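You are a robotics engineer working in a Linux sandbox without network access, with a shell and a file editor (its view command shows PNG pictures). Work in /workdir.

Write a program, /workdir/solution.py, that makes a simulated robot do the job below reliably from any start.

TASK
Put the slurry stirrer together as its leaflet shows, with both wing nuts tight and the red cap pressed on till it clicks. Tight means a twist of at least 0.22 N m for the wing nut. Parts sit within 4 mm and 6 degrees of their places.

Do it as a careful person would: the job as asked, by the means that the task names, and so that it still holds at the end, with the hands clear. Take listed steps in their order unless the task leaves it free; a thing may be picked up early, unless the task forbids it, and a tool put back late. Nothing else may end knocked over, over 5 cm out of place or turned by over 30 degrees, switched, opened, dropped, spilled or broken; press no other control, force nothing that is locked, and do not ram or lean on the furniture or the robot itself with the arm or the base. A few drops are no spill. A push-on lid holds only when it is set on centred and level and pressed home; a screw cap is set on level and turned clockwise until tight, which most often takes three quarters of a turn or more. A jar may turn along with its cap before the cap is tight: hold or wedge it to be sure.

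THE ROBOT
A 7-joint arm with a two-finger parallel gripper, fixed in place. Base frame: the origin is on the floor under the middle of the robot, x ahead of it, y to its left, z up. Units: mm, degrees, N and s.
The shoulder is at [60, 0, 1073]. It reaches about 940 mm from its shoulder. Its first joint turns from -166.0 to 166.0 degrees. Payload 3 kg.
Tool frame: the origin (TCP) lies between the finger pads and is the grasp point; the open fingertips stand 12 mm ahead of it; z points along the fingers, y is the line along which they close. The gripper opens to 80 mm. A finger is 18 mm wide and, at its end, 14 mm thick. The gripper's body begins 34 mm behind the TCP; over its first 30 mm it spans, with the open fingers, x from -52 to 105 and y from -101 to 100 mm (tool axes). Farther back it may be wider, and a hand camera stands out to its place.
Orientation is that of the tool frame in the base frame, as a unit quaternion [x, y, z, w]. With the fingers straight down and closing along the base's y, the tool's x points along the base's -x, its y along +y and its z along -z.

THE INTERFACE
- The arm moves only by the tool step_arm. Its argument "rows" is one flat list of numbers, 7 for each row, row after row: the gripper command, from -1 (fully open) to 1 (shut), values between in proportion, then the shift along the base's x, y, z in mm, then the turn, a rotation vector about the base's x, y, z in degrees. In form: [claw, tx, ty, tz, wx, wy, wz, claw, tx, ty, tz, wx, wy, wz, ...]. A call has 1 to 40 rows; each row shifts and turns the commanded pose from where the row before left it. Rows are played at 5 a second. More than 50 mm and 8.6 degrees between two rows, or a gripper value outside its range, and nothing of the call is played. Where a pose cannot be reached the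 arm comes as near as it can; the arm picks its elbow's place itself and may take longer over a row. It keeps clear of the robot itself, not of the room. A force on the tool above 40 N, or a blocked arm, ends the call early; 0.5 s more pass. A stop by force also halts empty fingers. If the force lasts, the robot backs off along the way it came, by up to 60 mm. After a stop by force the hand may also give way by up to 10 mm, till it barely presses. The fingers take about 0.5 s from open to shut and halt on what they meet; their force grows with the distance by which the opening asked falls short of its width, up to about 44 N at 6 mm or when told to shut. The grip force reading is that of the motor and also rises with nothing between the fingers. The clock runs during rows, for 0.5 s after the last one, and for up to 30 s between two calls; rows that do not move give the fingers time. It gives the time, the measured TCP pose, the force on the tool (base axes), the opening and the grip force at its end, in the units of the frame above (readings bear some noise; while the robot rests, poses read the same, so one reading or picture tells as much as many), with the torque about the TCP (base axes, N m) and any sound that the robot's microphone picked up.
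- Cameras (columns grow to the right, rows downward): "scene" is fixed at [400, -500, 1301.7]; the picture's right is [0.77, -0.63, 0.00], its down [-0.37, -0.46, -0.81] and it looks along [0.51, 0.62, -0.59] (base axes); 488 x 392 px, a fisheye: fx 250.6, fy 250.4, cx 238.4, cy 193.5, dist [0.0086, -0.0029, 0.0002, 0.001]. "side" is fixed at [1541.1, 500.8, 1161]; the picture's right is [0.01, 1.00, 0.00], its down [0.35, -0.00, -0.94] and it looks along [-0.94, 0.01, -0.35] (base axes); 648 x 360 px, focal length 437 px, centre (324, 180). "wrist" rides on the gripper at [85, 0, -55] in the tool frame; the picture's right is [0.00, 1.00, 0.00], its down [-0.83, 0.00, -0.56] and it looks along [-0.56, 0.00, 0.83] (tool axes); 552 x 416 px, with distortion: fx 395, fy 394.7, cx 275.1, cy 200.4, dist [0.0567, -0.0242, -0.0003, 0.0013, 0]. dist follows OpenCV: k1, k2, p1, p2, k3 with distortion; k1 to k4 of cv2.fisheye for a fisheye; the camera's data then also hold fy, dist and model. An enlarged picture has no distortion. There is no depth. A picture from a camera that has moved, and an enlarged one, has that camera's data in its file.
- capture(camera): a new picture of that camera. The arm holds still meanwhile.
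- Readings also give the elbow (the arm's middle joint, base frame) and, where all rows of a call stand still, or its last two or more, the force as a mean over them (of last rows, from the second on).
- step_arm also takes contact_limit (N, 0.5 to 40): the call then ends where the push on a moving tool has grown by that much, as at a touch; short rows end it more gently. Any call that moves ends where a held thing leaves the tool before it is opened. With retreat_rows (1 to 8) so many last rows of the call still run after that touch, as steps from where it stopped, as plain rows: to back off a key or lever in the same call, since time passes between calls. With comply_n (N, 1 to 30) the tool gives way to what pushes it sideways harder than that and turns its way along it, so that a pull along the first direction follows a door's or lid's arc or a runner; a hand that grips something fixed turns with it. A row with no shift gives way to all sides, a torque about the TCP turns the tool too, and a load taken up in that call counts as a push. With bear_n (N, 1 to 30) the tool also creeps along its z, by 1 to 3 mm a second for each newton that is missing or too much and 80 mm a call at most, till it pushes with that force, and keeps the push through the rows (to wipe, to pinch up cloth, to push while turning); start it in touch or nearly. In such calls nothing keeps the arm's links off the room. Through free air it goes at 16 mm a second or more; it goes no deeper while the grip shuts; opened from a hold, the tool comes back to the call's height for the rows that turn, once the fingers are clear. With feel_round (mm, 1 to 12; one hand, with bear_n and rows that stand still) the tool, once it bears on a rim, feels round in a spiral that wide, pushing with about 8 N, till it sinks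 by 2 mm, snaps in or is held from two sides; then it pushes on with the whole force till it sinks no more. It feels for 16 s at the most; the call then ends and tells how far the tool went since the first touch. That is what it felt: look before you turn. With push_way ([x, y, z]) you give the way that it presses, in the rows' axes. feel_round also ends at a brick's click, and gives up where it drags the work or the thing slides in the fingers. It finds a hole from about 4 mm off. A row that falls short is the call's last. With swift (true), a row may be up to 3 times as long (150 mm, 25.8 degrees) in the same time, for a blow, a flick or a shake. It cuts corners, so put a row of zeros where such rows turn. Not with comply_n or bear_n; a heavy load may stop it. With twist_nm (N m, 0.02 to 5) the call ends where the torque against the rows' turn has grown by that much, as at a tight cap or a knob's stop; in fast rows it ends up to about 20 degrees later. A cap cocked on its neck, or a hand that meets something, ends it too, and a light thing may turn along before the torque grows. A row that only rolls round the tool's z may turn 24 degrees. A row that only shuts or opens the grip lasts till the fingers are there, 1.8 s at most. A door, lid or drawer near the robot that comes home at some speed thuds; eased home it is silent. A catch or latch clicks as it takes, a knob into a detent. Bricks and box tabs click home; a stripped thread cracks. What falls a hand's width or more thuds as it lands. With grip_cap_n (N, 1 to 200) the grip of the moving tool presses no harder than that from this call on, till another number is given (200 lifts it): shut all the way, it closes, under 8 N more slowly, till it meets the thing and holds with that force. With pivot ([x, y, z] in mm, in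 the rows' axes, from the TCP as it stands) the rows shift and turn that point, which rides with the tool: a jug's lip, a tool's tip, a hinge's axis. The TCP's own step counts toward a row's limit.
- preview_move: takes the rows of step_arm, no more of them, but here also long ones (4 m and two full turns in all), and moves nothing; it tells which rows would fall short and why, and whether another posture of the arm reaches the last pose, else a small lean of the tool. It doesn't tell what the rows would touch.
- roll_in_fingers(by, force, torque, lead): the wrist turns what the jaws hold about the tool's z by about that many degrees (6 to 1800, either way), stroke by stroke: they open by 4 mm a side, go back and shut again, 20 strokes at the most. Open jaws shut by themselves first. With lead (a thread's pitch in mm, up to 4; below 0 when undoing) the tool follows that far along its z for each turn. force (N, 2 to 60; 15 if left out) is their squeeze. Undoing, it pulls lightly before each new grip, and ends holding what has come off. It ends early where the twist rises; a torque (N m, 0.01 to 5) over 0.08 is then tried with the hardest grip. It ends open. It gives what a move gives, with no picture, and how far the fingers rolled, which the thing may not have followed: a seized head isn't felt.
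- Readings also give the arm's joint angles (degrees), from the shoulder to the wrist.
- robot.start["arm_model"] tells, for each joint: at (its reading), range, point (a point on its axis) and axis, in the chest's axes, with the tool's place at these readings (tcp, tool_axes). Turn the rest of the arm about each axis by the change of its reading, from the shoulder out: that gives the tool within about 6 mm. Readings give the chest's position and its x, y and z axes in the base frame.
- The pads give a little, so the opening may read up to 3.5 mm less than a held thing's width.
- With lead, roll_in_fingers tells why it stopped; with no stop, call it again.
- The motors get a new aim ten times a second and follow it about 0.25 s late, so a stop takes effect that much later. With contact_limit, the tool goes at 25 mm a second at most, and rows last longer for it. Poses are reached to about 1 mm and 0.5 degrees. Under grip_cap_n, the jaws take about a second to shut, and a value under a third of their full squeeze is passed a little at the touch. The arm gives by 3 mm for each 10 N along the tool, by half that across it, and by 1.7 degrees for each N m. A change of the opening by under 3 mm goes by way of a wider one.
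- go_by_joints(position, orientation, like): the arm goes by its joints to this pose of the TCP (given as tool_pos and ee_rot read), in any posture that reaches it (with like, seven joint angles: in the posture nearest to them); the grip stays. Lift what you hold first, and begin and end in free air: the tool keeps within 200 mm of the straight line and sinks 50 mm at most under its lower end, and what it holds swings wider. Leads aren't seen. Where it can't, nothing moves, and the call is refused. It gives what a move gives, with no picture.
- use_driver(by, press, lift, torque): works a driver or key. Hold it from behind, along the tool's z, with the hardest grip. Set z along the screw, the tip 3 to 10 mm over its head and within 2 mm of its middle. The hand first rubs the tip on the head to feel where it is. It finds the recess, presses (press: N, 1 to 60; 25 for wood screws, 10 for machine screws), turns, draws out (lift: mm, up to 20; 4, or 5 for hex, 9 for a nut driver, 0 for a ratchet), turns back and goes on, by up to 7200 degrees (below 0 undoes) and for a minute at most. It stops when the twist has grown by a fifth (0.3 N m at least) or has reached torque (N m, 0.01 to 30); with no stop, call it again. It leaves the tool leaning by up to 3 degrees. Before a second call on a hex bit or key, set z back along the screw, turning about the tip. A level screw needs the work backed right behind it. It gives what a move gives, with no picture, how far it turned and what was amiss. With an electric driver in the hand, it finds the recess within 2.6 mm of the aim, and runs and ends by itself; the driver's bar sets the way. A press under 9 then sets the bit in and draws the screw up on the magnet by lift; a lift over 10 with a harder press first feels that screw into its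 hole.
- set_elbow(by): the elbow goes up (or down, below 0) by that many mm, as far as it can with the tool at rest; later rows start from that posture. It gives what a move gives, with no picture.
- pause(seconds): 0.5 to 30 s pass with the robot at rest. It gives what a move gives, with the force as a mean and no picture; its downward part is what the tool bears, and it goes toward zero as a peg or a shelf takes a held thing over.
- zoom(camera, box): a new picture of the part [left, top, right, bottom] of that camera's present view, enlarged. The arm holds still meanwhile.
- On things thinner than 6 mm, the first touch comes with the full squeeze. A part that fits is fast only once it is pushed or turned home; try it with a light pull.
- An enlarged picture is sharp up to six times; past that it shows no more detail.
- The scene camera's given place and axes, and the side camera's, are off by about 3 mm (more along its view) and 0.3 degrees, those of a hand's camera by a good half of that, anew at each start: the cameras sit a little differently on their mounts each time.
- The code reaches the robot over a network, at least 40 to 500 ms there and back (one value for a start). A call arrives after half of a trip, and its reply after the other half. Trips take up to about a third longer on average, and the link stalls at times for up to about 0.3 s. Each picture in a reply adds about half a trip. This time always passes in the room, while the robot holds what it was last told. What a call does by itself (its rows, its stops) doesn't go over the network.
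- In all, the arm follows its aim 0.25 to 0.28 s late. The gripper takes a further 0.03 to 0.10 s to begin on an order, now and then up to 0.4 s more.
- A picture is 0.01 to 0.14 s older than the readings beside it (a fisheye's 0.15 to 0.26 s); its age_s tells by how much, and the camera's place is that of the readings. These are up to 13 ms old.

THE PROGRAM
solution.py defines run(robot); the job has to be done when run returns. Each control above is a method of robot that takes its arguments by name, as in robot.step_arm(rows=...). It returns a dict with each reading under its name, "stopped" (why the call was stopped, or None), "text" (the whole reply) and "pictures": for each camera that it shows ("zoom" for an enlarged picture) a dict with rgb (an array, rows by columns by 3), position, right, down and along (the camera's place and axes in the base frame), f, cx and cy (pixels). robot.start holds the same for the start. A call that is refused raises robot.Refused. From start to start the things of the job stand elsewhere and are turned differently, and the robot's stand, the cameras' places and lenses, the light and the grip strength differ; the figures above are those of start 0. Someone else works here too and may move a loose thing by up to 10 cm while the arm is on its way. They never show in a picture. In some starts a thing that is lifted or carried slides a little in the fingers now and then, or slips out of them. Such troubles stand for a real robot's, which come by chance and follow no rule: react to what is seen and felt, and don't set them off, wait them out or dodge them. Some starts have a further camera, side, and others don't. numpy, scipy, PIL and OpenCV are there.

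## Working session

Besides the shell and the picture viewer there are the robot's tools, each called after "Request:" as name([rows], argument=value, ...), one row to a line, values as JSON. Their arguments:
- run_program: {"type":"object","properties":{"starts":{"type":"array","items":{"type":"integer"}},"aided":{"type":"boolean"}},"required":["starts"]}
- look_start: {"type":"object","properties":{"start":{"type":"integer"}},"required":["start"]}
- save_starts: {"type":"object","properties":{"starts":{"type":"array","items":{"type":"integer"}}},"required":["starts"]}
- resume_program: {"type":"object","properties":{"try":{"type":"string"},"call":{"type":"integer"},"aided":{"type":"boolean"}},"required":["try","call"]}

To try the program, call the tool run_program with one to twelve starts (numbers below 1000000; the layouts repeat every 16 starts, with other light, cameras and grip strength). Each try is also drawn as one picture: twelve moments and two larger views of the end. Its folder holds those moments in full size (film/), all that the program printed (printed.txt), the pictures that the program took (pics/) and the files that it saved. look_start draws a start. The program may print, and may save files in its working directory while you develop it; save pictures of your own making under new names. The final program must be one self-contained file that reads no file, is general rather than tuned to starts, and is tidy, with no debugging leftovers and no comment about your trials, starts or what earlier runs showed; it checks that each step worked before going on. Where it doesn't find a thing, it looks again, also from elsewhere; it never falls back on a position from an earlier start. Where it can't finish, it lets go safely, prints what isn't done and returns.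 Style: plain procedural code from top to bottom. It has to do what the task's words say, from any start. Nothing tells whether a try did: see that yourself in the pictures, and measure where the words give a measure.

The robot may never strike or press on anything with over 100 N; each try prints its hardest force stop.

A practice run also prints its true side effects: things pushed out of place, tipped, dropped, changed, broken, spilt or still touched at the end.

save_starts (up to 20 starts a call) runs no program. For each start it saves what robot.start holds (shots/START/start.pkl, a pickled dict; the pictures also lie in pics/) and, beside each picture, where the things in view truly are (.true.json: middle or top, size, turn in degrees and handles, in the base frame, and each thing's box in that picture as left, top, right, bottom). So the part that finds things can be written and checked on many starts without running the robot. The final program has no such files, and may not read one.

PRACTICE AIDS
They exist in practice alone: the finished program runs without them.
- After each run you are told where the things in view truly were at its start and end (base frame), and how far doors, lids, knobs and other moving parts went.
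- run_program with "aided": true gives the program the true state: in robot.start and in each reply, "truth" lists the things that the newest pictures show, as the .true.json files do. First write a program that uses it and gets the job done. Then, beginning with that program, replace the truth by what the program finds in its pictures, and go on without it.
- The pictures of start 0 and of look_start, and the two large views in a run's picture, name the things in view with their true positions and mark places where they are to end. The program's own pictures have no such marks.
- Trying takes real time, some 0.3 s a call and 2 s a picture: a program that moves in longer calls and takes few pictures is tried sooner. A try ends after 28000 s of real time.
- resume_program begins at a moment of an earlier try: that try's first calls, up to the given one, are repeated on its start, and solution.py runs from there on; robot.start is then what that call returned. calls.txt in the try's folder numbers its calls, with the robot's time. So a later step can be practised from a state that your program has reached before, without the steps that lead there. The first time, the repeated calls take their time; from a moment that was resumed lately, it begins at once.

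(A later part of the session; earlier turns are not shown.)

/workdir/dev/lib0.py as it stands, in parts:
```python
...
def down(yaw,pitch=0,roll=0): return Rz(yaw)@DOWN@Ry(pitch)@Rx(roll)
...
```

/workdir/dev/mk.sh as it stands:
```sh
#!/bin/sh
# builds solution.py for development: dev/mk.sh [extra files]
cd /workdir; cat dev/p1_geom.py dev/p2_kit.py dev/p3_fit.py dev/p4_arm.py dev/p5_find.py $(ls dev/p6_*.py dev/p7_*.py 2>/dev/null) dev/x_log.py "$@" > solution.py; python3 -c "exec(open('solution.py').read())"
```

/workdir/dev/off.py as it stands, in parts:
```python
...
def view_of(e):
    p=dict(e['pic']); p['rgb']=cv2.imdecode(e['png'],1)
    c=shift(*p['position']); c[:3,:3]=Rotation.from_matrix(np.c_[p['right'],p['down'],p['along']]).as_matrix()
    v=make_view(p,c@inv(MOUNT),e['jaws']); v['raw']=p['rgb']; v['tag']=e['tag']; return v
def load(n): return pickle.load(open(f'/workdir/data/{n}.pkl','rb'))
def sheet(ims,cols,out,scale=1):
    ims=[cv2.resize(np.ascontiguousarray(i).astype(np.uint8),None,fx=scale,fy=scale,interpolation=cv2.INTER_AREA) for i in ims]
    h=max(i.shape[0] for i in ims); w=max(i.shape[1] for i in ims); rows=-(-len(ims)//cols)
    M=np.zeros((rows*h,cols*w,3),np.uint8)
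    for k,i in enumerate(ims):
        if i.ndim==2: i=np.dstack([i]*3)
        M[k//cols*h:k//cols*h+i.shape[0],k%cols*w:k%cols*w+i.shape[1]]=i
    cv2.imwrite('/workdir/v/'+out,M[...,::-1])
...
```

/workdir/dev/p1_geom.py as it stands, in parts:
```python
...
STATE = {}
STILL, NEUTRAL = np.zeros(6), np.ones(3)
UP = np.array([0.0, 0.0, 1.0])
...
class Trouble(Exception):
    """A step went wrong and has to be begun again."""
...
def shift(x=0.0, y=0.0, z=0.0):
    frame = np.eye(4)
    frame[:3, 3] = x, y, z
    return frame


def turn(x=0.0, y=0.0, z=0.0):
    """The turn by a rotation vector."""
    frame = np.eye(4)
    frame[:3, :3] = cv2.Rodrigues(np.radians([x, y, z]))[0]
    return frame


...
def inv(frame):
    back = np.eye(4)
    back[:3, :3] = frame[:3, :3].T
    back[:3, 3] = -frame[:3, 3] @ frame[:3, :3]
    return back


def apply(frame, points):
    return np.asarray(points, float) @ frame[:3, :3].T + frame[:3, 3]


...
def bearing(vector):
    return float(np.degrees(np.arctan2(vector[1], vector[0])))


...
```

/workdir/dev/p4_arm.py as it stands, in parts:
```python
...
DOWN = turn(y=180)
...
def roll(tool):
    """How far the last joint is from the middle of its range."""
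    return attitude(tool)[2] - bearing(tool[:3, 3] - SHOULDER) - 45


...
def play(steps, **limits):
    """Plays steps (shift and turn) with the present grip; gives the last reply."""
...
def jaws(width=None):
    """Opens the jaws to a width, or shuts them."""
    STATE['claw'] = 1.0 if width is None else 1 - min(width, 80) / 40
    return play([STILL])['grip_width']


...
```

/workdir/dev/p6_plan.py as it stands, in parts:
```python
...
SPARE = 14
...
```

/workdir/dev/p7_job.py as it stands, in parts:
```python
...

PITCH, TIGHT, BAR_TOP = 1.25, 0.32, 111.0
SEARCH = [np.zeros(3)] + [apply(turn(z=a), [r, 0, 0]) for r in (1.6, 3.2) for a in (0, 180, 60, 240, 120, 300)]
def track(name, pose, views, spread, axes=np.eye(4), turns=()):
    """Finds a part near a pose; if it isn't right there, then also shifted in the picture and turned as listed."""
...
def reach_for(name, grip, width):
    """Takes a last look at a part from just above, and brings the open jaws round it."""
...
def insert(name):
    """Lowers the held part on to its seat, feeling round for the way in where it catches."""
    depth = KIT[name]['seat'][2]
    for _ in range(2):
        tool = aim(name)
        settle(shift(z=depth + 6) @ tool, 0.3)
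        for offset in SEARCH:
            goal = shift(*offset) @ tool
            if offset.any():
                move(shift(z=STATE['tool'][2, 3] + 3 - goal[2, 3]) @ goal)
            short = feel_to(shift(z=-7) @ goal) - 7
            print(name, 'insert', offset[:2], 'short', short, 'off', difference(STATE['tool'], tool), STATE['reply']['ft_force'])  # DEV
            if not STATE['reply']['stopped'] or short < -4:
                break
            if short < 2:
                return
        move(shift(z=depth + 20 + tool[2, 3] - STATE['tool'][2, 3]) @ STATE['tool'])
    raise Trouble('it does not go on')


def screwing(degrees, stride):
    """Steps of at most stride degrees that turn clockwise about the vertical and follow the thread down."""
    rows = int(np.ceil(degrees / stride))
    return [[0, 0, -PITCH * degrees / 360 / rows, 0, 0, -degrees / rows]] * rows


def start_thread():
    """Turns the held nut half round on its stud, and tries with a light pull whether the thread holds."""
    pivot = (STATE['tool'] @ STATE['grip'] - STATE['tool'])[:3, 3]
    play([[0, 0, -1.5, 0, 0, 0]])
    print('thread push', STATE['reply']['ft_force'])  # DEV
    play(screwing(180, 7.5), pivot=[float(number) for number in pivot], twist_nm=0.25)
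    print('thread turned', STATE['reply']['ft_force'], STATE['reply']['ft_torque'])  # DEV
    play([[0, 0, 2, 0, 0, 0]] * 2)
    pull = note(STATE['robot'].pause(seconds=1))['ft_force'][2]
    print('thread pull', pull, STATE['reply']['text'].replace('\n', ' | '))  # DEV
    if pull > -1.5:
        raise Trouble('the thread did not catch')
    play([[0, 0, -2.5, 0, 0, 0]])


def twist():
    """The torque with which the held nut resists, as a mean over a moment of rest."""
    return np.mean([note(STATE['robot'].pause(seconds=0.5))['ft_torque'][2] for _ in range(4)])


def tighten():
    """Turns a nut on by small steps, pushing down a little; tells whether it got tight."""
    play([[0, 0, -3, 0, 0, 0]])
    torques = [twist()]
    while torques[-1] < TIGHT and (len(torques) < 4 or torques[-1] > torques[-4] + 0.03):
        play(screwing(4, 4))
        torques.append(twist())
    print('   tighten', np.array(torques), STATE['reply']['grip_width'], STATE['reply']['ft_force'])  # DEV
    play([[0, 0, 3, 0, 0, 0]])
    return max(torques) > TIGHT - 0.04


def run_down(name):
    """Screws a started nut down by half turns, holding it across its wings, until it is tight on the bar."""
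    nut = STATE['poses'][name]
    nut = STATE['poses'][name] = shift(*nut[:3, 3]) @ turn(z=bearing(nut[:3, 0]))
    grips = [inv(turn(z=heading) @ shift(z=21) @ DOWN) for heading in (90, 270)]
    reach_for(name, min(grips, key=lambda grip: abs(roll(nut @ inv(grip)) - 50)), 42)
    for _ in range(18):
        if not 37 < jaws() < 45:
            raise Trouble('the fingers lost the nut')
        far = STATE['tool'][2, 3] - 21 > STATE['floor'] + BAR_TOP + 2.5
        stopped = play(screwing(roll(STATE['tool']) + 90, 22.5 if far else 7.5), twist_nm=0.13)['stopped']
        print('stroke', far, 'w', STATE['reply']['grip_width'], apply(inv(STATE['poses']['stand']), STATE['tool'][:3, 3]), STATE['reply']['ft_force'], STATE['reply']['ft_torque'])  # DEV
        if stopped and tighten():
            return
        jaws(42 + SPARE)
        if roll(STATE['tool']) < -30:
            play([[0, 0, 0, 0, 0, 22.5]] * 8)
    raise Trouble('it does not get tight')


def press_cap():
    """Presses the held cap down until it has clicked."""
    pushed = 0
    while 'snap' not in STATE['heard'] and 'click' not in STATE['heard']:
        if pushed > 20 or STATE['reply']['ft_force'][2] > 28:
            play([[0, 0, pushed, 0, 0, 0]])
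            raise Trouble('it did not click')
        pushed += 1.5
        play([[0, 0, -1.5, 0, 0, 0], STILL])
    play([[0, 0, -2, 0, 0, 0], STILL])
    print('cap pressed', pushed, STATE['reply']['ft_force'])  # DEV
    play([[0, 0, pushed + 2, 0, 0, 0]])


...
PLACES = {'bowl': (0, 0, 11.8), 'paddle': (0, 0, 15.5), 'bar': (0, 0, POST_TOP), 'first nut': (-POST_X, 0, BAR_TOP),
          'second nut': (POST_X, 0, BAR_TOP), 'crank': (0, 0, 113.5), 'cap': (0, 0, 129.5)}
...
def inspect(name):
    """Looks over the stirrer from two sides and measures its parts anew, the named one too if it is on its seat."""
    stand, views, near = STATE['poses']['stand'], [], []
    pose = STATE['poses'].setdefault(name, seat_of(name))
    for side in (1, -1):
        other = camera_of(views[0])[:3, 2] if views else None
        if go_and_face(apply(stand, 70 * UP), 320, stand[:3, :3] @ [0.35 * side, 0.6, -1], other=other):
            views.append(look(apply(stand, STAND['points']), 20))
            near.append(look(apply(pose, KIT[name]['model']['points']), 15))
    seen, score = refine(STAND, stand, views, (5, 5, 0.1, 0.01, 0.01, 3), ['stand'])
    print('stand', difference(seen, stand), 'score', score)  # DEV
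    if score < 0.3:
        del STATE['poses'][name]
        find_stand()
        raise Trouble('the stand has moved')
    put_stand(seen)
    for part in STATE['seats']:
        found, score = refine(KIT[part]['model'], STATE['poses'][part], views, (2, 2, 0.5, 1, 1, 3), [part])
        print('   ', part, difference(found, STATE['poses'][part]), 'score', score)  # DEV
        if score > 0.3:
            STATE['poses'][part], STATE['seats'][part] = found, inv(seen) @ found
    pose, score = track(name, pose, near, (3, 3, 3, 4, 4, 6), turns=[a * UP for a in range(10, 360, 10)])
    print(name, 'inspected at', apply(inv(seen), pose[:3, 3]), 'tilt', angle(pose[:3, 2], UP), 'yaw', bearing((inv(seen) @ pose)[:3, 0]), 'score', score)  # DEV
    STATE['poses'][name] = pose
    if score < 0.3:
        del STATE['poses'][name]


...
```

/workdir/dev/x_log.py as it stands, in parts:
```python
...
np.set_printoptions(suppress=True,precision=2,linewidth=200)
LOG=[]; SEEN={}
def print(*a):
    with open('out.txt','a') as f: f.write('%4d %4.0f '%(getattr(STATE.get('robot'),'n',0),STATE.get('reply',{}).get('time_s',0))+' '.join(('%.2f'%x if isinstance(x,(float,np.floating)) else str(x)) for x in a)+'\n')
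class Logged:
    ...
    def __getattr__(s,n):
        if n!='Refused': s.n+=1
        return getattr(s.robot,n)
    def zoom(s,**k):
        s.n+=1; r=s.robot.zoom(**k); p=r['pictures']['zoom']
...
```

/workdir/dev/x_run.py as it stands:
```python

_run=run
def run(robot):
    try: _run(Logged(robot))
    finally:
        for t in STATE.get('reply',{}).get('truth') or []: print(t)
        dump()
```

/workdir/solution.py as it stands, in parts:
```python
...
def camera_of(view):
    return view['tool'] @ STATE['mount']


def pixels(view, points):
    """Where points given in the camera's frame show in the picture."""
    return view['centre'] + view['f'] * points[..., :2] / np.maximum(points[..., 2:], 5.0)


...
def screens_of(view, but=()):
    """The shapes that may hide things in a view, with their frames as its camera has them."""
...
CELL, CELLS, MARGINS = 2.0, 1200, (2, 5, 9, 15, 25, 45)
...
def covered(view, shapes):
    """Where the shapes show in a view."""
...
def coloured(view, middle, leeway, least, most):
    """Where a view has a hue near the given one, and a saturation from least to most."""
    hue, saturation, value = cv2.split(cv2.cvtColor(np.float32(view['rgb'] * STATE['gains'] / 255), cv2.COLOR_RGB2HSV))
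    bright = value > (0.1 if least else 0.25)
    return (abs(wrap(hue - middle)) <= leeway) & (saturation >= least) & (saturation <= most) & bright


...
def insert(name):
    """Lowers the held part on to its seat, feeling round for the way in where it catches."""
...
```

```bash
cd /workdir; cat runs/019_start7/printed.txt | cut -c1-170 | head -30
```

```text
start yaw 177.0 [410.2, 548.5, 892.1] w 41.0 42.2 [-0.1, 1.2, -0.1] [-0.02, 0.01, -0.01] stopped in row 4: the torque grew by the amount asked; the commanded pose is now 
74.57824175728717
open yaw 177.0 [410.2, 548.5, 892.0] w 56.1 0.0 [0.7, -0.2, -0.1] [-0.02, -0.01, -0.01] None 
    {'name': 'wing nut', 'centre': [410.0, 548.0, 883.0], 'size': [42.0, 18.0, 26.0], 'yaw': -97.0, 'tilt': 0, 'foot_top_z': [870.0, 896.0]}
    {'name': 'wing nut', 'centre': [159.0, 467.0, 763.0], 'size': [42.0, 18.0, 26.0], 'yaw': -165.0, 'tilt': 0, 'foot_top_z': [750.0, 776.0]}
    {'name': 'stirrer stand', 'centre': [482.0, 476.0, 819.0], 'size': [240.0, 144.0, 120.0], 'yaw': -45.0, 'tilt': 0, 'foot_top_z': [759.0, 879.0]}
turned back yaw 267.2 [410.4, 548.7, 888.1] w 56.1 0.0 [-0.5, -0.3, -0.1] [-0.02, 0.04, 0.02] None 
shut yaw 267.2 [410.2, 548.3, 887.6] w 16.9 41.8 [0.2, 0.5, 0.9] [0.02, 0.02, -0.04] None 
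step yaw 264.5 [410.1, 548.3, 887.6] w 16.9 41.6 [0.1, -0.2, 0.7] [-0.01, 0.01, 0.09] None 
step yaw 261.5 [410.1, 548.2, 887.6] w 16.9 42.3 [-0.2, 0.0, 0.1] [0.04, 0.07, 0.08] None 
step yaw 258.6 [410.1, 548.3, 887.6] w 16.9 41.6 [0.8, -0.9, -0.1] [0.05, 0.06, 0.24] None 
step yaw 255.4 [410.1, 548.3, 887.6] w 16.9 42.2 [0.3, 0.1, 0.6] [-0.03, 0.04, 0.13] None 
step yaw 252.3 [410.0, 548.2, 887.6] w 16.9 41.8 [-1.5, -0.1, 0.0] [0.02, 0.01, 0.15] None 
step yaw 249.4 [410.1, 548.2, 887.6] w 16.9 42.2 [-0.5, -0.2, 0.1] [-0.07, -0.04, 0.13] None 
step yaw 246.1 [410.1, 548.4, 887.6] w 16.8 42.6 [-1.2, -2.4, 0.5] [0.03, 0.03, -0.01] None 
step yaw 243.3 [410.1, 548.5, 887.6] w 16.7 41.6 [0.3, 0.5, 1.1] [-0.05, 0.0, -0.06] None 
step yaw 240.0 [410.1, 548.5, 887.6] w 16.4 41.9 [-1.3, 0.4, -1.0] [0.04, -0.02, 0.02] None 
step yaw 237.0 [410.1, 548.5, 887.6] w 16.0 41.8 [0.0, 0.0, 0.1] [-0.02, 0.01, -0.1] None 
step yaw 234.3 [410.1, 548.5, 887.6] w 15.9 41.6 [0.0, -0.1, -1.1] [-0.02, 0.02, 0.02] None 
step yaw 231.7 [410.1, 548.5, 887.6] w 15.8 42.4 [0.1, -1.0, -0.6] [0.02, 0.03, 0.2] None 
step yaw 228.5 [410.1, 548.5, 887.6] w 15.9 42.1 [0.3, 0.8, -0.3] [-0.08, 0.0, 0.19] None 
step yaw 225.5 [410.1, 548.5, 887.6] w 15.9 42.0 [0.5, 0.0, 1.3] [-0.06, -0.03, 0.2] None 
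step yaw 222.6 [410.1, 548.5, 887.6] w 15.9 42.2 [-0.2, 0.8, -0.1] [0.12, -0.01, 0.35] None 
step yaw 219.6 [410.1, 548.5, 887.6] w 16.1 42.2 [-1.0, -1.3, 1.9] [-0.13, 0.03, 0.3] None 
step yaw 216.7 [410.1, 548.5, 887.6] w 16.4 41.1 [0.9, 1.9, -0.2] [-0.06, -0.03, 0.38] None 
step yaw 213.8 [410.2, 548.6, 887.6] w 16.4 42.0 [-0.3, 1.0, 0.3] [-0.24, 0.01, 0.4] None 
step yaw 210.9 [410.2, 548.7, 887.6] w 16.4 41.7 [1.2, -0.7, 0.7] [0.17, 0.14, 0.4] None 
step yaw 208.0 [410.2, 548.7, 887.6] w 16.6 41.8 [0.4, -0.3, 0.9] [-0.27, 0.01, 0.45] None 
step yaw 205.0 [410.2, 548.7, 887.6] w 16.7 41.5 [-0.5, -0.2, 1.1] [-0.31, 0.01, 0.48] None 
step yaw 202.1 [410.3, 548.7, 887.6] w 17.0 42.2 [0.2, -0.6, 1.3] [0.26, -0.03, 0.6] None 
```

```bash
cd /workdir
python3 - <<'EOF'
import re
p='/workdir/dev/p7_job.py'; s=open(p).read()
a=s.index('def twist():'); b=s.index('def press_cap():')
s=s[:a]+'''def tighten():
    """Turns the held nut on by small steps; tells whether it came to resist steadily with more than is asked for."""
    torques = []
    while len(torques) < 28 and roll(STATE['tool']) > -140 and np.sum(np.array(torques[-6:]) > TIGHT) < 4:
        torques.append(play([[0, 0, 0, 0, 0, -3], STILL, STILL])['ft_torque'][2])
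    print('   tighten', np.array(torques), STATE['reply']['grip_width'], STATE['reply']['ft_force'])  # DEV
    return np.sum(np.array(torques[-6:]) > TIGHT) >= 4


def run_down(name):
    """Screws a started nut down by half turns until it is tight, holding its hub so that the pads drive its wings."""
    nut = STATE['poses'][name]
    nut = STATE['poses'][name] = shift(*nut[:3, 3]) @ turn(z=bearing(nut[:3, 0]))
    over = STATE['floor'] + BAR_TOP + 17 - nut[2, 3]
    grips = [inv(turn(z=heading) @ shift(z=over) @ DOWN) for heading in (0, 180)]
    reach_for(name, min(grips, key=lambda grip: abs(roll(nut @ inv(grip)) - 50)), 42)
    for _ in range(18):
        if not 14 < jaws() < 22:
            raise Trouble('the fingers lost the nut')
        rows = int(np.ceil((roll(STATE['tool']) + 90) / 22.5))
        stopped = play([[0, 0, 0, 0, 0, -(roll(STATE['tool']) + 90) / rows]] * rows, twist_nm=0.13)['stopped']
        print('stroke w', STATE['reply']['grip_width'], apply(inv(STATE['poses']['stand']), STATE['tool'][:3, 3]), STATE['reply']['ft_force'], STATE['reply']['ft_torque'])  # DEV
        if stopped and tighten():
            STATE['poses'][name] = STATE['tool'] @ shift(z=17) @ DOWN @ turn(z=35)
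            return
        jaws(42 + SPARE)
        if roll(STATE['tool']) < -30:
            play([[0, 0, 0, 0, 0, 22.5]] * 8)
    raise Trouble('it does not get tight')


'''+s[b:]
a=s.index('def screwing('); b=s.index('def start_thread')
s=s[:a]+s[b:]
s=s.replace("play(screwing(180, 7.5), pivot=","play([[0, 0, -PITCH / 48, 0, 0, -7.5]] * 24, pivot=")
s=s.replace("1.25, 0.32, 111.0","1.25, 0.28, 111.0")
s=s.replace("""    pose, score = track(name, pose, near, (3, 3, 3, 4, 4, 6), turns=[a * UP for a in range(10, 360, 10)])
""","""    starts = (pose, shift(*apply(seen, PLACES[name]) - pose[:3, 3]) @ pose)
    pose, score = max((track(name, start, near, (3, 3, 3, 4, 4, 6), turns=[a * UP for a in range(10, 360, 10)])
                       for start in starts), key=lambda item: item[1])
""")
s=s.replace("if short < 2:","if short < 3:")
open(p,'w').write(s)
p='/workdir/dev/x_log.py'; s=open(p).read()
s=s.replace("""        if n!='Refused': s.n+=1
""","""        if n!='Refused': s.n+=1
        if s.n>CAP_CALLS: raise RuntimeError('dev: too many calls')
""").replace("LOG=[]; SEEN={}","LOG=[]; SEEN={}; CAP_CALLS=950")
open(p,'w').write(s)
EOF
dev/mk.sh dev/x_run.py
```

```text
(no output)
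```

Request:
run_program(starts=[7], aided=true)

```text
start 7: the program ran to its end; ended at 779 s after 465 calls; force stops 0; side effects: none; picture: runs/020_start7/film.png
truly, at the start (base frame, mm): small stirrer bowl middle [330.0, 636.0, 795.0], turned -45.0 degrees; stirrer paddle middle [683.0, 402.0, 820.0], turned -134.0 degrees; bridge bar middle [377.0, 370.0, 766.0], turned -43.0 degrees; crank middle [625.0, 308.0, 782.0], turned 73.0 degrees; wing nut middle [213.0, 421.0, 763.0], turned 166.0 degrees; wing nut middle [159.0, 467.0, 763.0], turned -165.0 degrees; shaft cap middle [348.0, 283.0, 759.0], turned 175.0 degrees
truly, at the end (base frame, mm): small stirrer bowl middle [480.0, 476.0, 807.0], turned -45.0 degrees; stirrer paddle middle [480.0, 477.0, 836.0], turned 136.0 degrees; bridge bar middle [481.0, 477.0, 863.0], turned -45.0 degrees; crank middle [499.0, 458.0, 895.0], turned -43.0 degrees; wing nut middle [410.0, 549.0, 883.0], turned -117.0 degrees; wing nut middle [554.0, 404.0, 883.0], turned -130.0 degrees; shaft cap middle [480.0, 477.0, 898.0], turned 113.0 degrees; plywood work board middle [447.0, 440.0, 754.0], turned -45.0 degrees; stirrer stand middle [482.0, 476.0, 819.0], turned -45.0 degrees
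```

```bash
cd /workdir; cat > dev/lg.sh <<'EOF'
#!/bin/sh
grep -v " find \| colour \|^ *[0-9]* *[0-9]* {" /workdir/runs/$1/out.txt | sed 's/; the commanded pose.*|/|/; s/the force on the tool changed by as much as was asked/touch/; s/| tool_pos.*//' | cut -c1-${2:-170}
EOF
chmod +x dev/lg.sh; dev/lg.sh 020_start7 | sed -n '36,200p'
```

```text
 176  300 stand [ 0.24 -0.03  0.02  0.    0.    0.03] score 0.60
 176  300     bowl [-0.38 -0.06  0.5  -0.02 -0.05  0.4 ] score 0.63
 176  300     paddle [-0.63 -0.09  0.11 -0.17  0.2  -0.03] score 0.57
 176  300 bar inspected at [-0.33 -0.15 96.53] tilt 0.30 yaw -179.87 score 0.74
 176  300 DONE bar
 178  300 first nut hold 42 [-0. -0. 21.] cost 14.50 doubt 0 pick [ 0.  0. 76.] place [ -0.  -0. 180.] at [-102.   -0.  118.] tilt 0
 183  316 first nut before the grasp [ 0.33  0.35 -0.66  0.56 -0.67 -0.41] score 0.62
 184  320    > stopped in row 14: touch|  [-0.6, -0.8, 0.4] 55.90
 184  320 first nut reached, off by [ 0.63  1.01  0.49  0.17 -0.14  0.11]
 186  323 first nut grasp width 41.30 of 42 force 41.80 [-0.4, 1.0, -1.0]
 188  324 first nut in hand [-0.69 -0.45  0.42  0.53  0.59  0.22] score 0.57
 191  330 first nut in hand [ 0.14  0.   -0.1  -0.16  0.07 -0.46] score 0.58
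 192  330 first nut base stand [ 0.07 -0.55  0.08  0.    0.    0.1 ] score 0.63
 197  336    > stopped in row 4: touch|  [0.0, 1.2, 0.5] 41.30
 197  336 first nut insert [0. 0.] short 0.65 off [-0.45 -0.21  0.65  0.08  0.21 -0.27] [0.0, 1.2, 0.5]
 198  337 thread push [-0.3, 0.6, 2.6]
 199  342 thread turned [4.5, -1.4, 0.0] [0.0, -0.02, -0.02]
 201  345 thread pull -7.40 time_s: 345.2 
 211  357 stand [-0.22 -0.09  0.01  0.    0.    0.09] score 0.62
 211  357     bowl [ 0.14 -0.04 -0.08  0.01 -0.1  -0.17] score 0.64
 211  357     paddle [ 0.17  0.06 -0.18  0.03 -0.07  0.05] score 0.55
 211  357     bar [ 0.08 -0.05 -0.23  0.06 -0.08  0.05] score 0.73
 211  357 first nut inspected at [-101.85   -0.43  117.75] tilt 0.14 yaw -45.79 score 0.62
 215  366 first nut before the grasp [ 0.52  0.12 -0.33 -0.14  0.14  0.41] score 0.60
 216  370 first nut reached, off by [-0.41  0.36 -0.37 -0.01  0.08  0.18]
 218  373 stroke w 17.10 [-101.13    0.02  127.15] [3.8, -2.6, -0.6] [0.01, 0.06, 0.01]
 222  380 stroke w 17.10 [-101.76   -0.05  126.85] [0.6, -0.5, 0.3] [-0.03, 0.02, -0.02]
 226  388 stroke w 17.20 [-101.83    0.44  127.25] [-0.1, -0.4, 0.6] [-0.05, -0.01, -0.06]
 230  395 stroke w 17.10 [-101.83    0.3   127.25] [2.9, 1.7, 1.1] [-0.02, -0.02, 0.04]
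 234  402 stroke w 17.00 [-101.91    0.09  126.85] [0.3, -0.2, 0.4] [-0.04, 0.01, -0.03]
 238  409 stroke w 17.20 [-101.76    0.51  126.75] [3.5, 2.1, -0.4] [0.04, 0.06, -0.04]
 242  416 stroke w 17.10 [-101.76    0.23  126.15] [3.0, 2.2, 0.7] [-0.02, 0.04, 0.02]
 246  424 stroke w 16.80 [-102.26   -0.54  126.85] [-2.3, -1.1, -2.0] [0.02, -0.03, -0.02]
 250  432 stroke w 16.60 [-102.26   -0.26  126.95] [0.1, -0.5, -0.2] [0.01, -0.04, -0.03]
 254  440 stroke w 17.10 [-101.9     0.23  126.75] [0.2, -0.5, -0.5] [0.02, -0.02, -0.01]
 258  449 stroke w 16.80 [-102.19   -0.05  126.55] [0.7, 0.8, -1.6] [0.0, -0.02, -0.07]
 262  456    > stopped in row 7: the torque grew by the amount asked|  [0.2, -0.8, 0.6] 16.70
 262  456 stroke w 16.70 [-101.91   -0.19  127.25] [0.2, -0.8, 0.6] [-0.01, -0.04, 0.05]
 279  478    tighten [ 0.   -0.05 -0.05  0.02  0.07  0.04  0.1   0.07  0.16  0.15  0.14  0.22  0.36  0.29  0.23  0.37  0.44] 16.50 [-0.3, 1.0, -0.3]
 288  488 stand [-0.55  0.73  0.01  0.    0.   -0.22] score 0.62
 288  488     bowl [ 0.03  0.03  0.14 -0.11 -0.09 -0.24] score 0.62
 288  488     paddle [-0.01  0.1  -0.04  0.06  0.06 -0.02] score 0.55
 288  488     bar [-0.03  0.18 -0.04 -0.11 -0.05 -0.12] score 0.73
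 288  488 first nut inspected at [-101.83   -0.56  110.88] tilt 0.08 yaw 107.73 score 0.54
 288  488 DONE first nut
 290  488 second nut hold 42 [ 0. -0. 21.] cost 11.07 doubt 0 pick [ -0.   0. 105.] place [ -0.   0. 165.] at [102.  -0. 118.] tilt 0
 295  506 second nut before the grasp [-0.13  0.29 -0.25  0.74 -0.36 -0.26] score 0.63
 298  512    > stopped in row 14: touch|  [0.6, -1.4, 0.0] 56.20
 298  512 second nut reached, off by [-0.78 -0.04  1.62 -0.19 -0.05  0.02]
 300  515 second nut grasp width 41.30 of 42 force 42.00 [0.0, -0.2, 0.0]
 302  516 second nut in hand [-0.17  0.53 -0.2   0.53  0.43  0.42] score 0.57
 305  521 second nut in hand [ 0.12  0.03 -0.06 -0.32  0.06 -0.3 ] score 0.55
 306  521 second nut base stand [-0.14 -0.89  0.08  0.    0.   -0.2 ] score 0.66
 311  527    > stopped in row 4: touch|  [-1.1, 0.8, 0.2] 41.30
 311  527 second nut insert [0. 0.] short 0.24 off [-0.53  0.38  0.24 -0.04 -0.1  -0.  ] [-1.1, 0.8, 0.2]
 312  528 thread push [-0.9, 0.4, 1.4]
 313  534 thread turned [2.9, 1.1, 0.9] [-0.01, 0.02, 0.02]
 315  536 thread pull -6.20 time_s: 536.5 
 325  548 stand [-0.09 -0.2   0.01  0.    0.   -0.02] score 0.62
 325  548     bowl [-0.03 -0.01 -0.1  -0.01 -0.01  0.46] score 0.63
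 325  548     paddle [ 0.01  0.07 -0.07 -0.03 -0.11 -0.04] score 0.57
 325  548     bar [-0.03  0.08 -0.18  0.05  0.04  0.03] score 0.74
 325  548     first nut [-0.03 -0.1  -0.02 -0.01 -0.21 -0.03] score 0.59
 325  548 second nut inspected at [102.28  -0.34 117.18] tilt 0.37 yaw 119.70 score 0.51
 329  557 second nut before the grasp [ 0.02 -0.44  0.55 -0.1   0.24  0.28] score 0.61
 331  562 second nut reached, off by [ 0.16 -0.04 -0.28  0.12 -0.03  0.02]
 333  565 stroke w 17.30 [103.04  -0.51 127.92] [-0.6, -0.4, 0.2] [-0.01, 0.02, 0.01]
 337  572 stroke w 16.90 [102.62  -0.65 127.42] [0.6, -0.3, -3.0] [-0.02, 0.0, -0.06]
 341  581 stroke w 17.00 [102.47  -0.79 127.52] [-0.4, -0.1, 0.2] [0.02, -0.03, -0.04]
 345  589 stroke w 17.30 [102.76  -0.51 127.82] [3.9, -1.1, -0.5] [-0.06, 0.03, -0.05]
 349  595 stroke w 17.30 [102.76  -0.65 127.52] [0.0, -0.3, -0.6] [0.05, -0.01, -0.03]
 353  603 stroke w 17.20 [102.9   -0.51 127.22] [1.0, 0.5, -2.6] [0.03, 0.02, -0.06]
 357  611 stroke w 17.20 [102.4   -0.72 127.12] [0.8, -0.9, 0.1] [0.04, -0.02, -0.02]
 361  618 stroke w 17.00 [102.26  -0.86 127.52] [0.0, -0.3, -0.5] [-0.03, 0.0, 0.02]
 365  624 stroke w 17.10 [101.98  -1.   127.22] [1.0, -0.8, 0.2] [-0.04, -0.02, -0.03]
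 369  631 stroke w 16.70 [102.69  -0.58 127.32] [-0.4, -0.8, 0.7] [0.03, -0.1, -0.04]
 373  639 stroke w 16.80 [102.26  -0.86 127.02] [0.8, -0.8, -2.9] [-0.01, -0.08, 0.02]
 377  646    > stopped in row 7: the torque grew by the amount asked|  [1.4, -0.7, -0.2] 16.30
 377  646 stroke w 16.30 [102.83  -1.14 127.82] [1.4, -0.7, -0.2] [-0.01, 0.01, 0.01]
 393  667    tighten [-0.07  0.02  0.06  0.05  0.11  0.09  0.05  0.1   0.13  0.16  0.17  0.29  0.27  0.33  0.36  0.43] 16.40 [1.5, 0.7, 0.6]
 402  677 stand [-0.09  0.12  0.01  0.    0.   -0.04] score 0.62
 402  677     bowl [-0.06  0.08  0.01  0.07  0.08 -0.21] score 0.64
 402  677     paddle [-0.07 -0.13  0.   -0.12  0.12 -0.03] score 0.57
 402  677     bar [ 0.07  0.02 -0.01  0.06 -0.05 -0.05] score 0.76
 402  677     first nut [ 0.1   0.08  0.01 -0.06 -0.21  0.03] score 0.58
 402  677 second nut inspected at [102.21  -0.4  110.61] tilt 0.35 yaw 94.52 score 0.63
 402  677 DONE second nut
 404  677 crank hold 21.80 [ 0. -0. 14.] cost 26.31 doubt 0 pick [-0. -0. 73.] place [  0.  -0. -44.] at [  1.  -1. 114.] tilt 0
 409  693 crank before the grasp [-0.16  1.   -0.26  0.77  0.4  -0.03] score 0.61
 411  698 crank reached, off by [ 0.85  0.02 -0.31 -0.13  0.13  0.2 ]
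 412  699 crank grasp width 21.00 of 21.80 force 42.10 [-0.2, -0.2, 0.2]
 414  700 crank in hand [ 0.   -0.81 -1.12 -0.62 -1.03 -0.73] score 0.62
 417  706 crank in hand [ 0.49 -0.31  0.15  0.41  2.78  1.39] score 0.58
 418  706 crank base paddle [-0.1  -0.17  0.11  0.    0.   -0.01] score 0.47
 423  714    > stopped in row 10: touch|  [-0.2, -0.3, 0.0] 21.00
 423  714 crank insert [0. 0.] short -0.19 off [-0.15  0.41 -0.19  0.09 -0.08  0.06] [-0.2, -0.3, 0.0]
 432  725 stand [-0.09 -0.14  0.    0.   -0.    0.01] score 0.62
 432  725     bowl [ 0.11  0.14 -0.09  0.04 -0.02 -0.44] score 0.64
 432  725     paddle [ 0.02  0.84 -0.07  0.13  0.01  0.33] score 0.57
 432  725     bar [ 0.01 -0.04  0.   -0.02  0.08  0.03] score 0.76
 432  725     first nut [ 0.13  0.13 -0.11  0.04 -0.06  0.08] score 0.58
 432  725     second nut [ 0.26  0.02 -0.25 -0.1  -0.16  0.18] score 0.67
 432  725 crank inspected at [  0.08  -0.31 114.31] tilt 2.57 yaw 1.84 score 0.52
 432  725 DONE crank
 434  725 cap hold 22 [ 0. -0. 16.] cost 14.90 doubt 0 pick [ -1.  -1. 163.] place [  0.   0. 121.] at [  0.  -1. 131.] tilt 0
 439  744 cap before the grasp [-0.07  0.22  0.14  0.08 -0.11  0.83] score 0.55
 441  748    > stopped in row 14: touch|  [0.0, 0.1, 0.9] 36.20
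 441  748 cap reached, off by [-0.59  0.23  5.78  0.04 -0.17  0.05]
 443  750 cap grasp width 20.80 of 22 force 42.40 [-0.3, -0.1, 0.0]
 445  751 cap in hand [ 0.01 -0.46 -0.02 -0.04 -0.19 10.14] score 0.45
 448  757 cap in hand [-0.33 -0.11  0.26  1.53 -0.47  1.16] score 0.53
 449  757 cap base paddle [ 0.13 -0.18 -0.05  0.    0.    0.3 ] score 0.38
 454  763    > stopped in row 6: touch| : snap [0.2, 0.1, 2.0] 20.80
 454  763 cap insert [0. 0.] short 0.13 off [ 0.55 -0.56  0.13  0.28 -0.19 -0.26] [0.2, 0.1, 2.0]
 455  764 cap pressed 0 [-1.6, 0.5, 5.0]
 465  778 stand [-0.25  0.2   0.01  0.    0.   -0.01] score 0.62
 465  778     bowl [-1.06  0.62  0.12 -0.09 -0.1   0.05] score 0.64
 465  778     paddle [-1.7   0.5   0.04  0.11 -0.23  0.66] score 0.60
 465  778     bar [ 0.01 -0.06 -0.   -0.02  0.02  0.03] score 0.76
 465  778     first nut [-0.06 -0.13  0.09  0.02 -0.05 -0.02] score 0.60
 465  778     second nut [ 0.01  0.09 -0.01  0.13 -0.14 -0.28] score 0.63
 465  778     crank [-2.11  0.43 -0.13 -0.06 -0.83  0.45] score 0.63
 465  778 cap inspected at [ -1.34  -1.87 130.35] tilt 1.24 yaw -28.28 score 0.54
 465  778 DONE cap
 465  778 The stirrer is put together.
```

View /workdir/runs/020_start7/film.png

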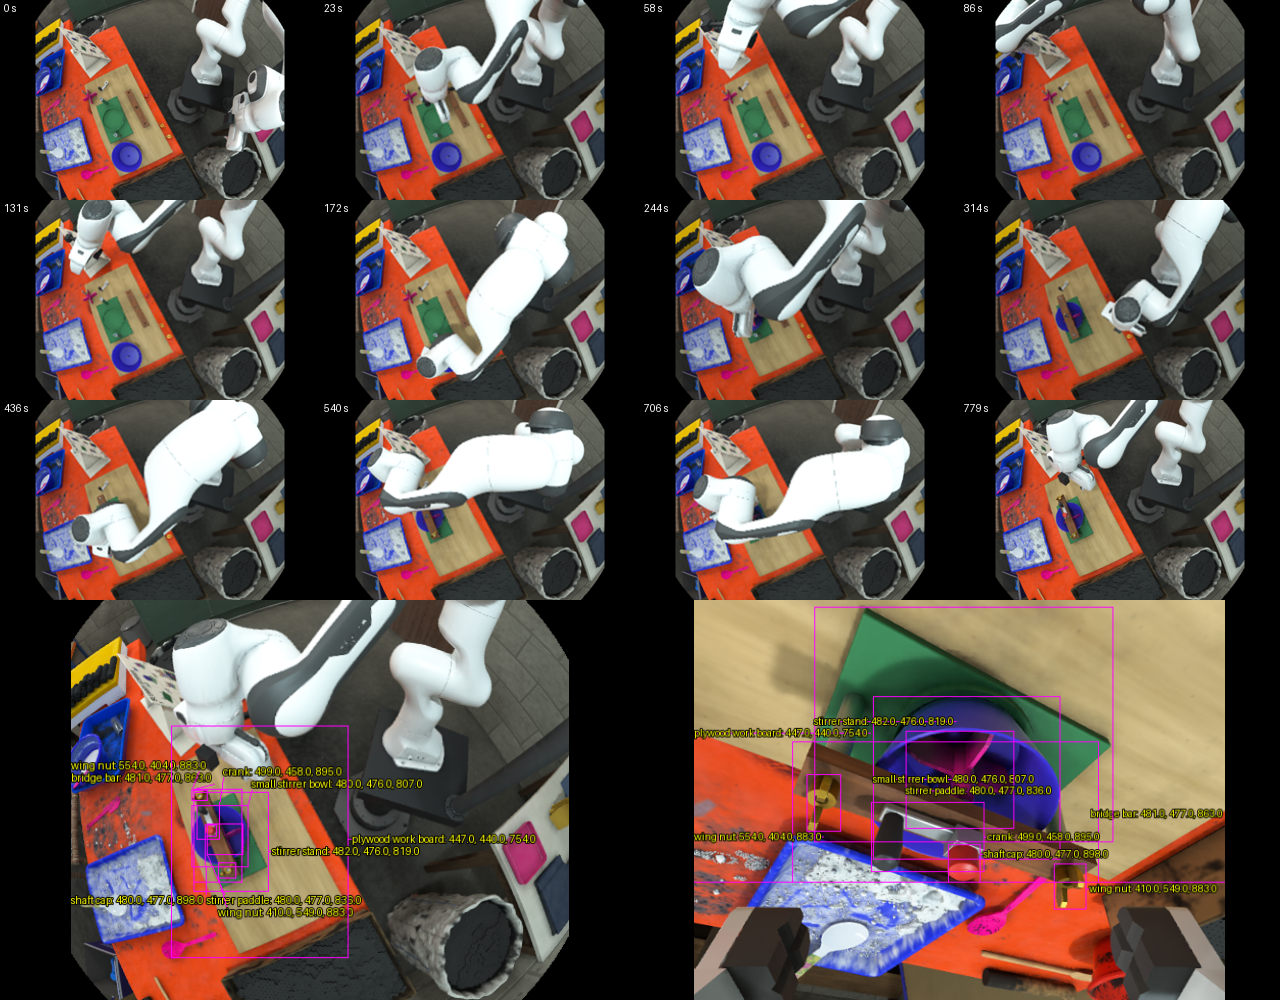

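```bash
cd /workdir; cp solution.py data/sol_020.py; cat > dev/t_board.py <<'EOF'
exec(open('/workdir/dev/off.py').read())
def board_votes(views,col):
    grid = (np.dstack(np.meshgrid(*[np.arange(CELLS)] * 2, indexing='ij')) + 0.5 - CELLS / 2) * CELL
    grid = np.insert(grid, 2, STATE['floor'], axis=2)
    votes = np.zeros((CELLS, CELLS), np.float32)
    for view in views:
        mask = np.where(coloured(view, *col), 1, -1) * ~covered(view, screens_of(view))
        places = pixels(view, apply(inv(camera_of(view)), grid)).astype(np.float32)
        votes += cv2.remap(np.float32(mask), places, None, cv2.INTER_NEAREST)
    return votes
ims=[]
for n in map(int,sys.argv[1:]):
    d=pickle.load(open(f'/workdir/data/s/{n}.pkl','rb')); STATE.update(d['state']); S=STATE['poses']['stand']
    V=[view_of(e) for e in d['log'] if e['tag'][0]=='overview']
    t=time.time(); votes=board_votes(V,(42,10,0.15,0.55)); 
    m=cv2.morphologyEx(np.uint8(votes>0),cv2.MORPH_OPEN,np.ones((7,7)))
    cs=cv2.findContours(m,cv2.RETR_EXTERNAL,cv2.CHAIN_APPROX_NONE)[0]; c=max(cs,key=cv2.contourArea)
    box=cv2.boxPoints(cv2.minAreaRect(c)); P=apply(inv(S),np.c_[(box[:,::-1]+0.5-CELLS/2)*CELL,[STATE['floor']]*4])[:,:2]
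    print(n,len(V),P.round().tolist(),'%.1f'%(time.time()-t))
    im=np.dstack([m*200,np.clip(votes*20+128,0,255),np.clip(votes*20+128,0,255)]).astype(np.uint8).copy(); cv2.polylines(im,[box.astype(np.int32)],True,(255,0,0),1)
    r,c=[int(x) for x in (S[:2,3]/CELL+CELLS/2)]; ims.append(np.pad(im,((300,300),(300,300),(0,0)))[r+80:r+520,c+80:c+520])
sheet(ims,5,'board.png',0.6)
EOF
python3 dev/t_board.py 0 1 2 3 4 5 6 7 8 9 10 11 12 13 14
```

```text
0 27 [[308.0, -212.0], [-307.0, -213.0], [-308.0, 114.0], [307.0, 115.0]] 1.4
1 12 [[307.0, -213.0], [-309.0, -212.0], [-308.0, 114.0], [308.0, 113.0]] 0.7
2 12 [[308.0, -215.0], [-308.0, -213.0], [-308.0, 113.0], [309.0, 112.0]] 0.6
3 12 [[309.0, 113.0], [309.0, -214.0], [-309.0, -213.0], [-309.0, 113.0]] 0.6
4 12 [[309.0, -211.0], [-309.0, -214.0], [-311.0, 112.0], [307.0, 115.0]] 0.6
5 21 [[308.0, -213.0], [-308.0, -213.0], [-307.0, 112.0], [308.0, 112.0]] 1.2
6 12 [[308.0, -211.0], [-307.0, -212.0], [-308.0, 113.0], [308.0, 114.0]] 0.6
7 12 [[308.0, -216.0], [-310.0, -213.0], [-308.0, 114.0], [310.0, 110.0]] 0.5
8 12 [[308.0, -211.0], [-306.0, -211.0], [-306.0, 113.0], [308.0, 113.0]] 0.6
9 12 [[310.0, -213.0], [-307.0, -214.0], [-308.0, 114.0], [309.0, 116.0]] 0.6
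10 18 [[308.0, -213.0], [-309.0, -213.0], [-309.0, 114.0], [308.0, 113.0]] 0.8
11 12 [[308.0, -215.0], [-308.0, -214.0], [-307.0, 113.0], [309.0, 112.0]] 0.6
12 9 [[308.0, -212.0], [-307.0, -212.0], [-307.0, 112.0], [308.0, 112.0]] 0.5
13 21 [[308.0, -213.0], [-307.0, -214.0], [-307.0, 113.0], [308.0, 113.0]] 1.1
14 12 [[309.0, -215.0], [-308.0, -213.0], [-307.0, 113.0], [309.0, 112.0]] 0.6
```

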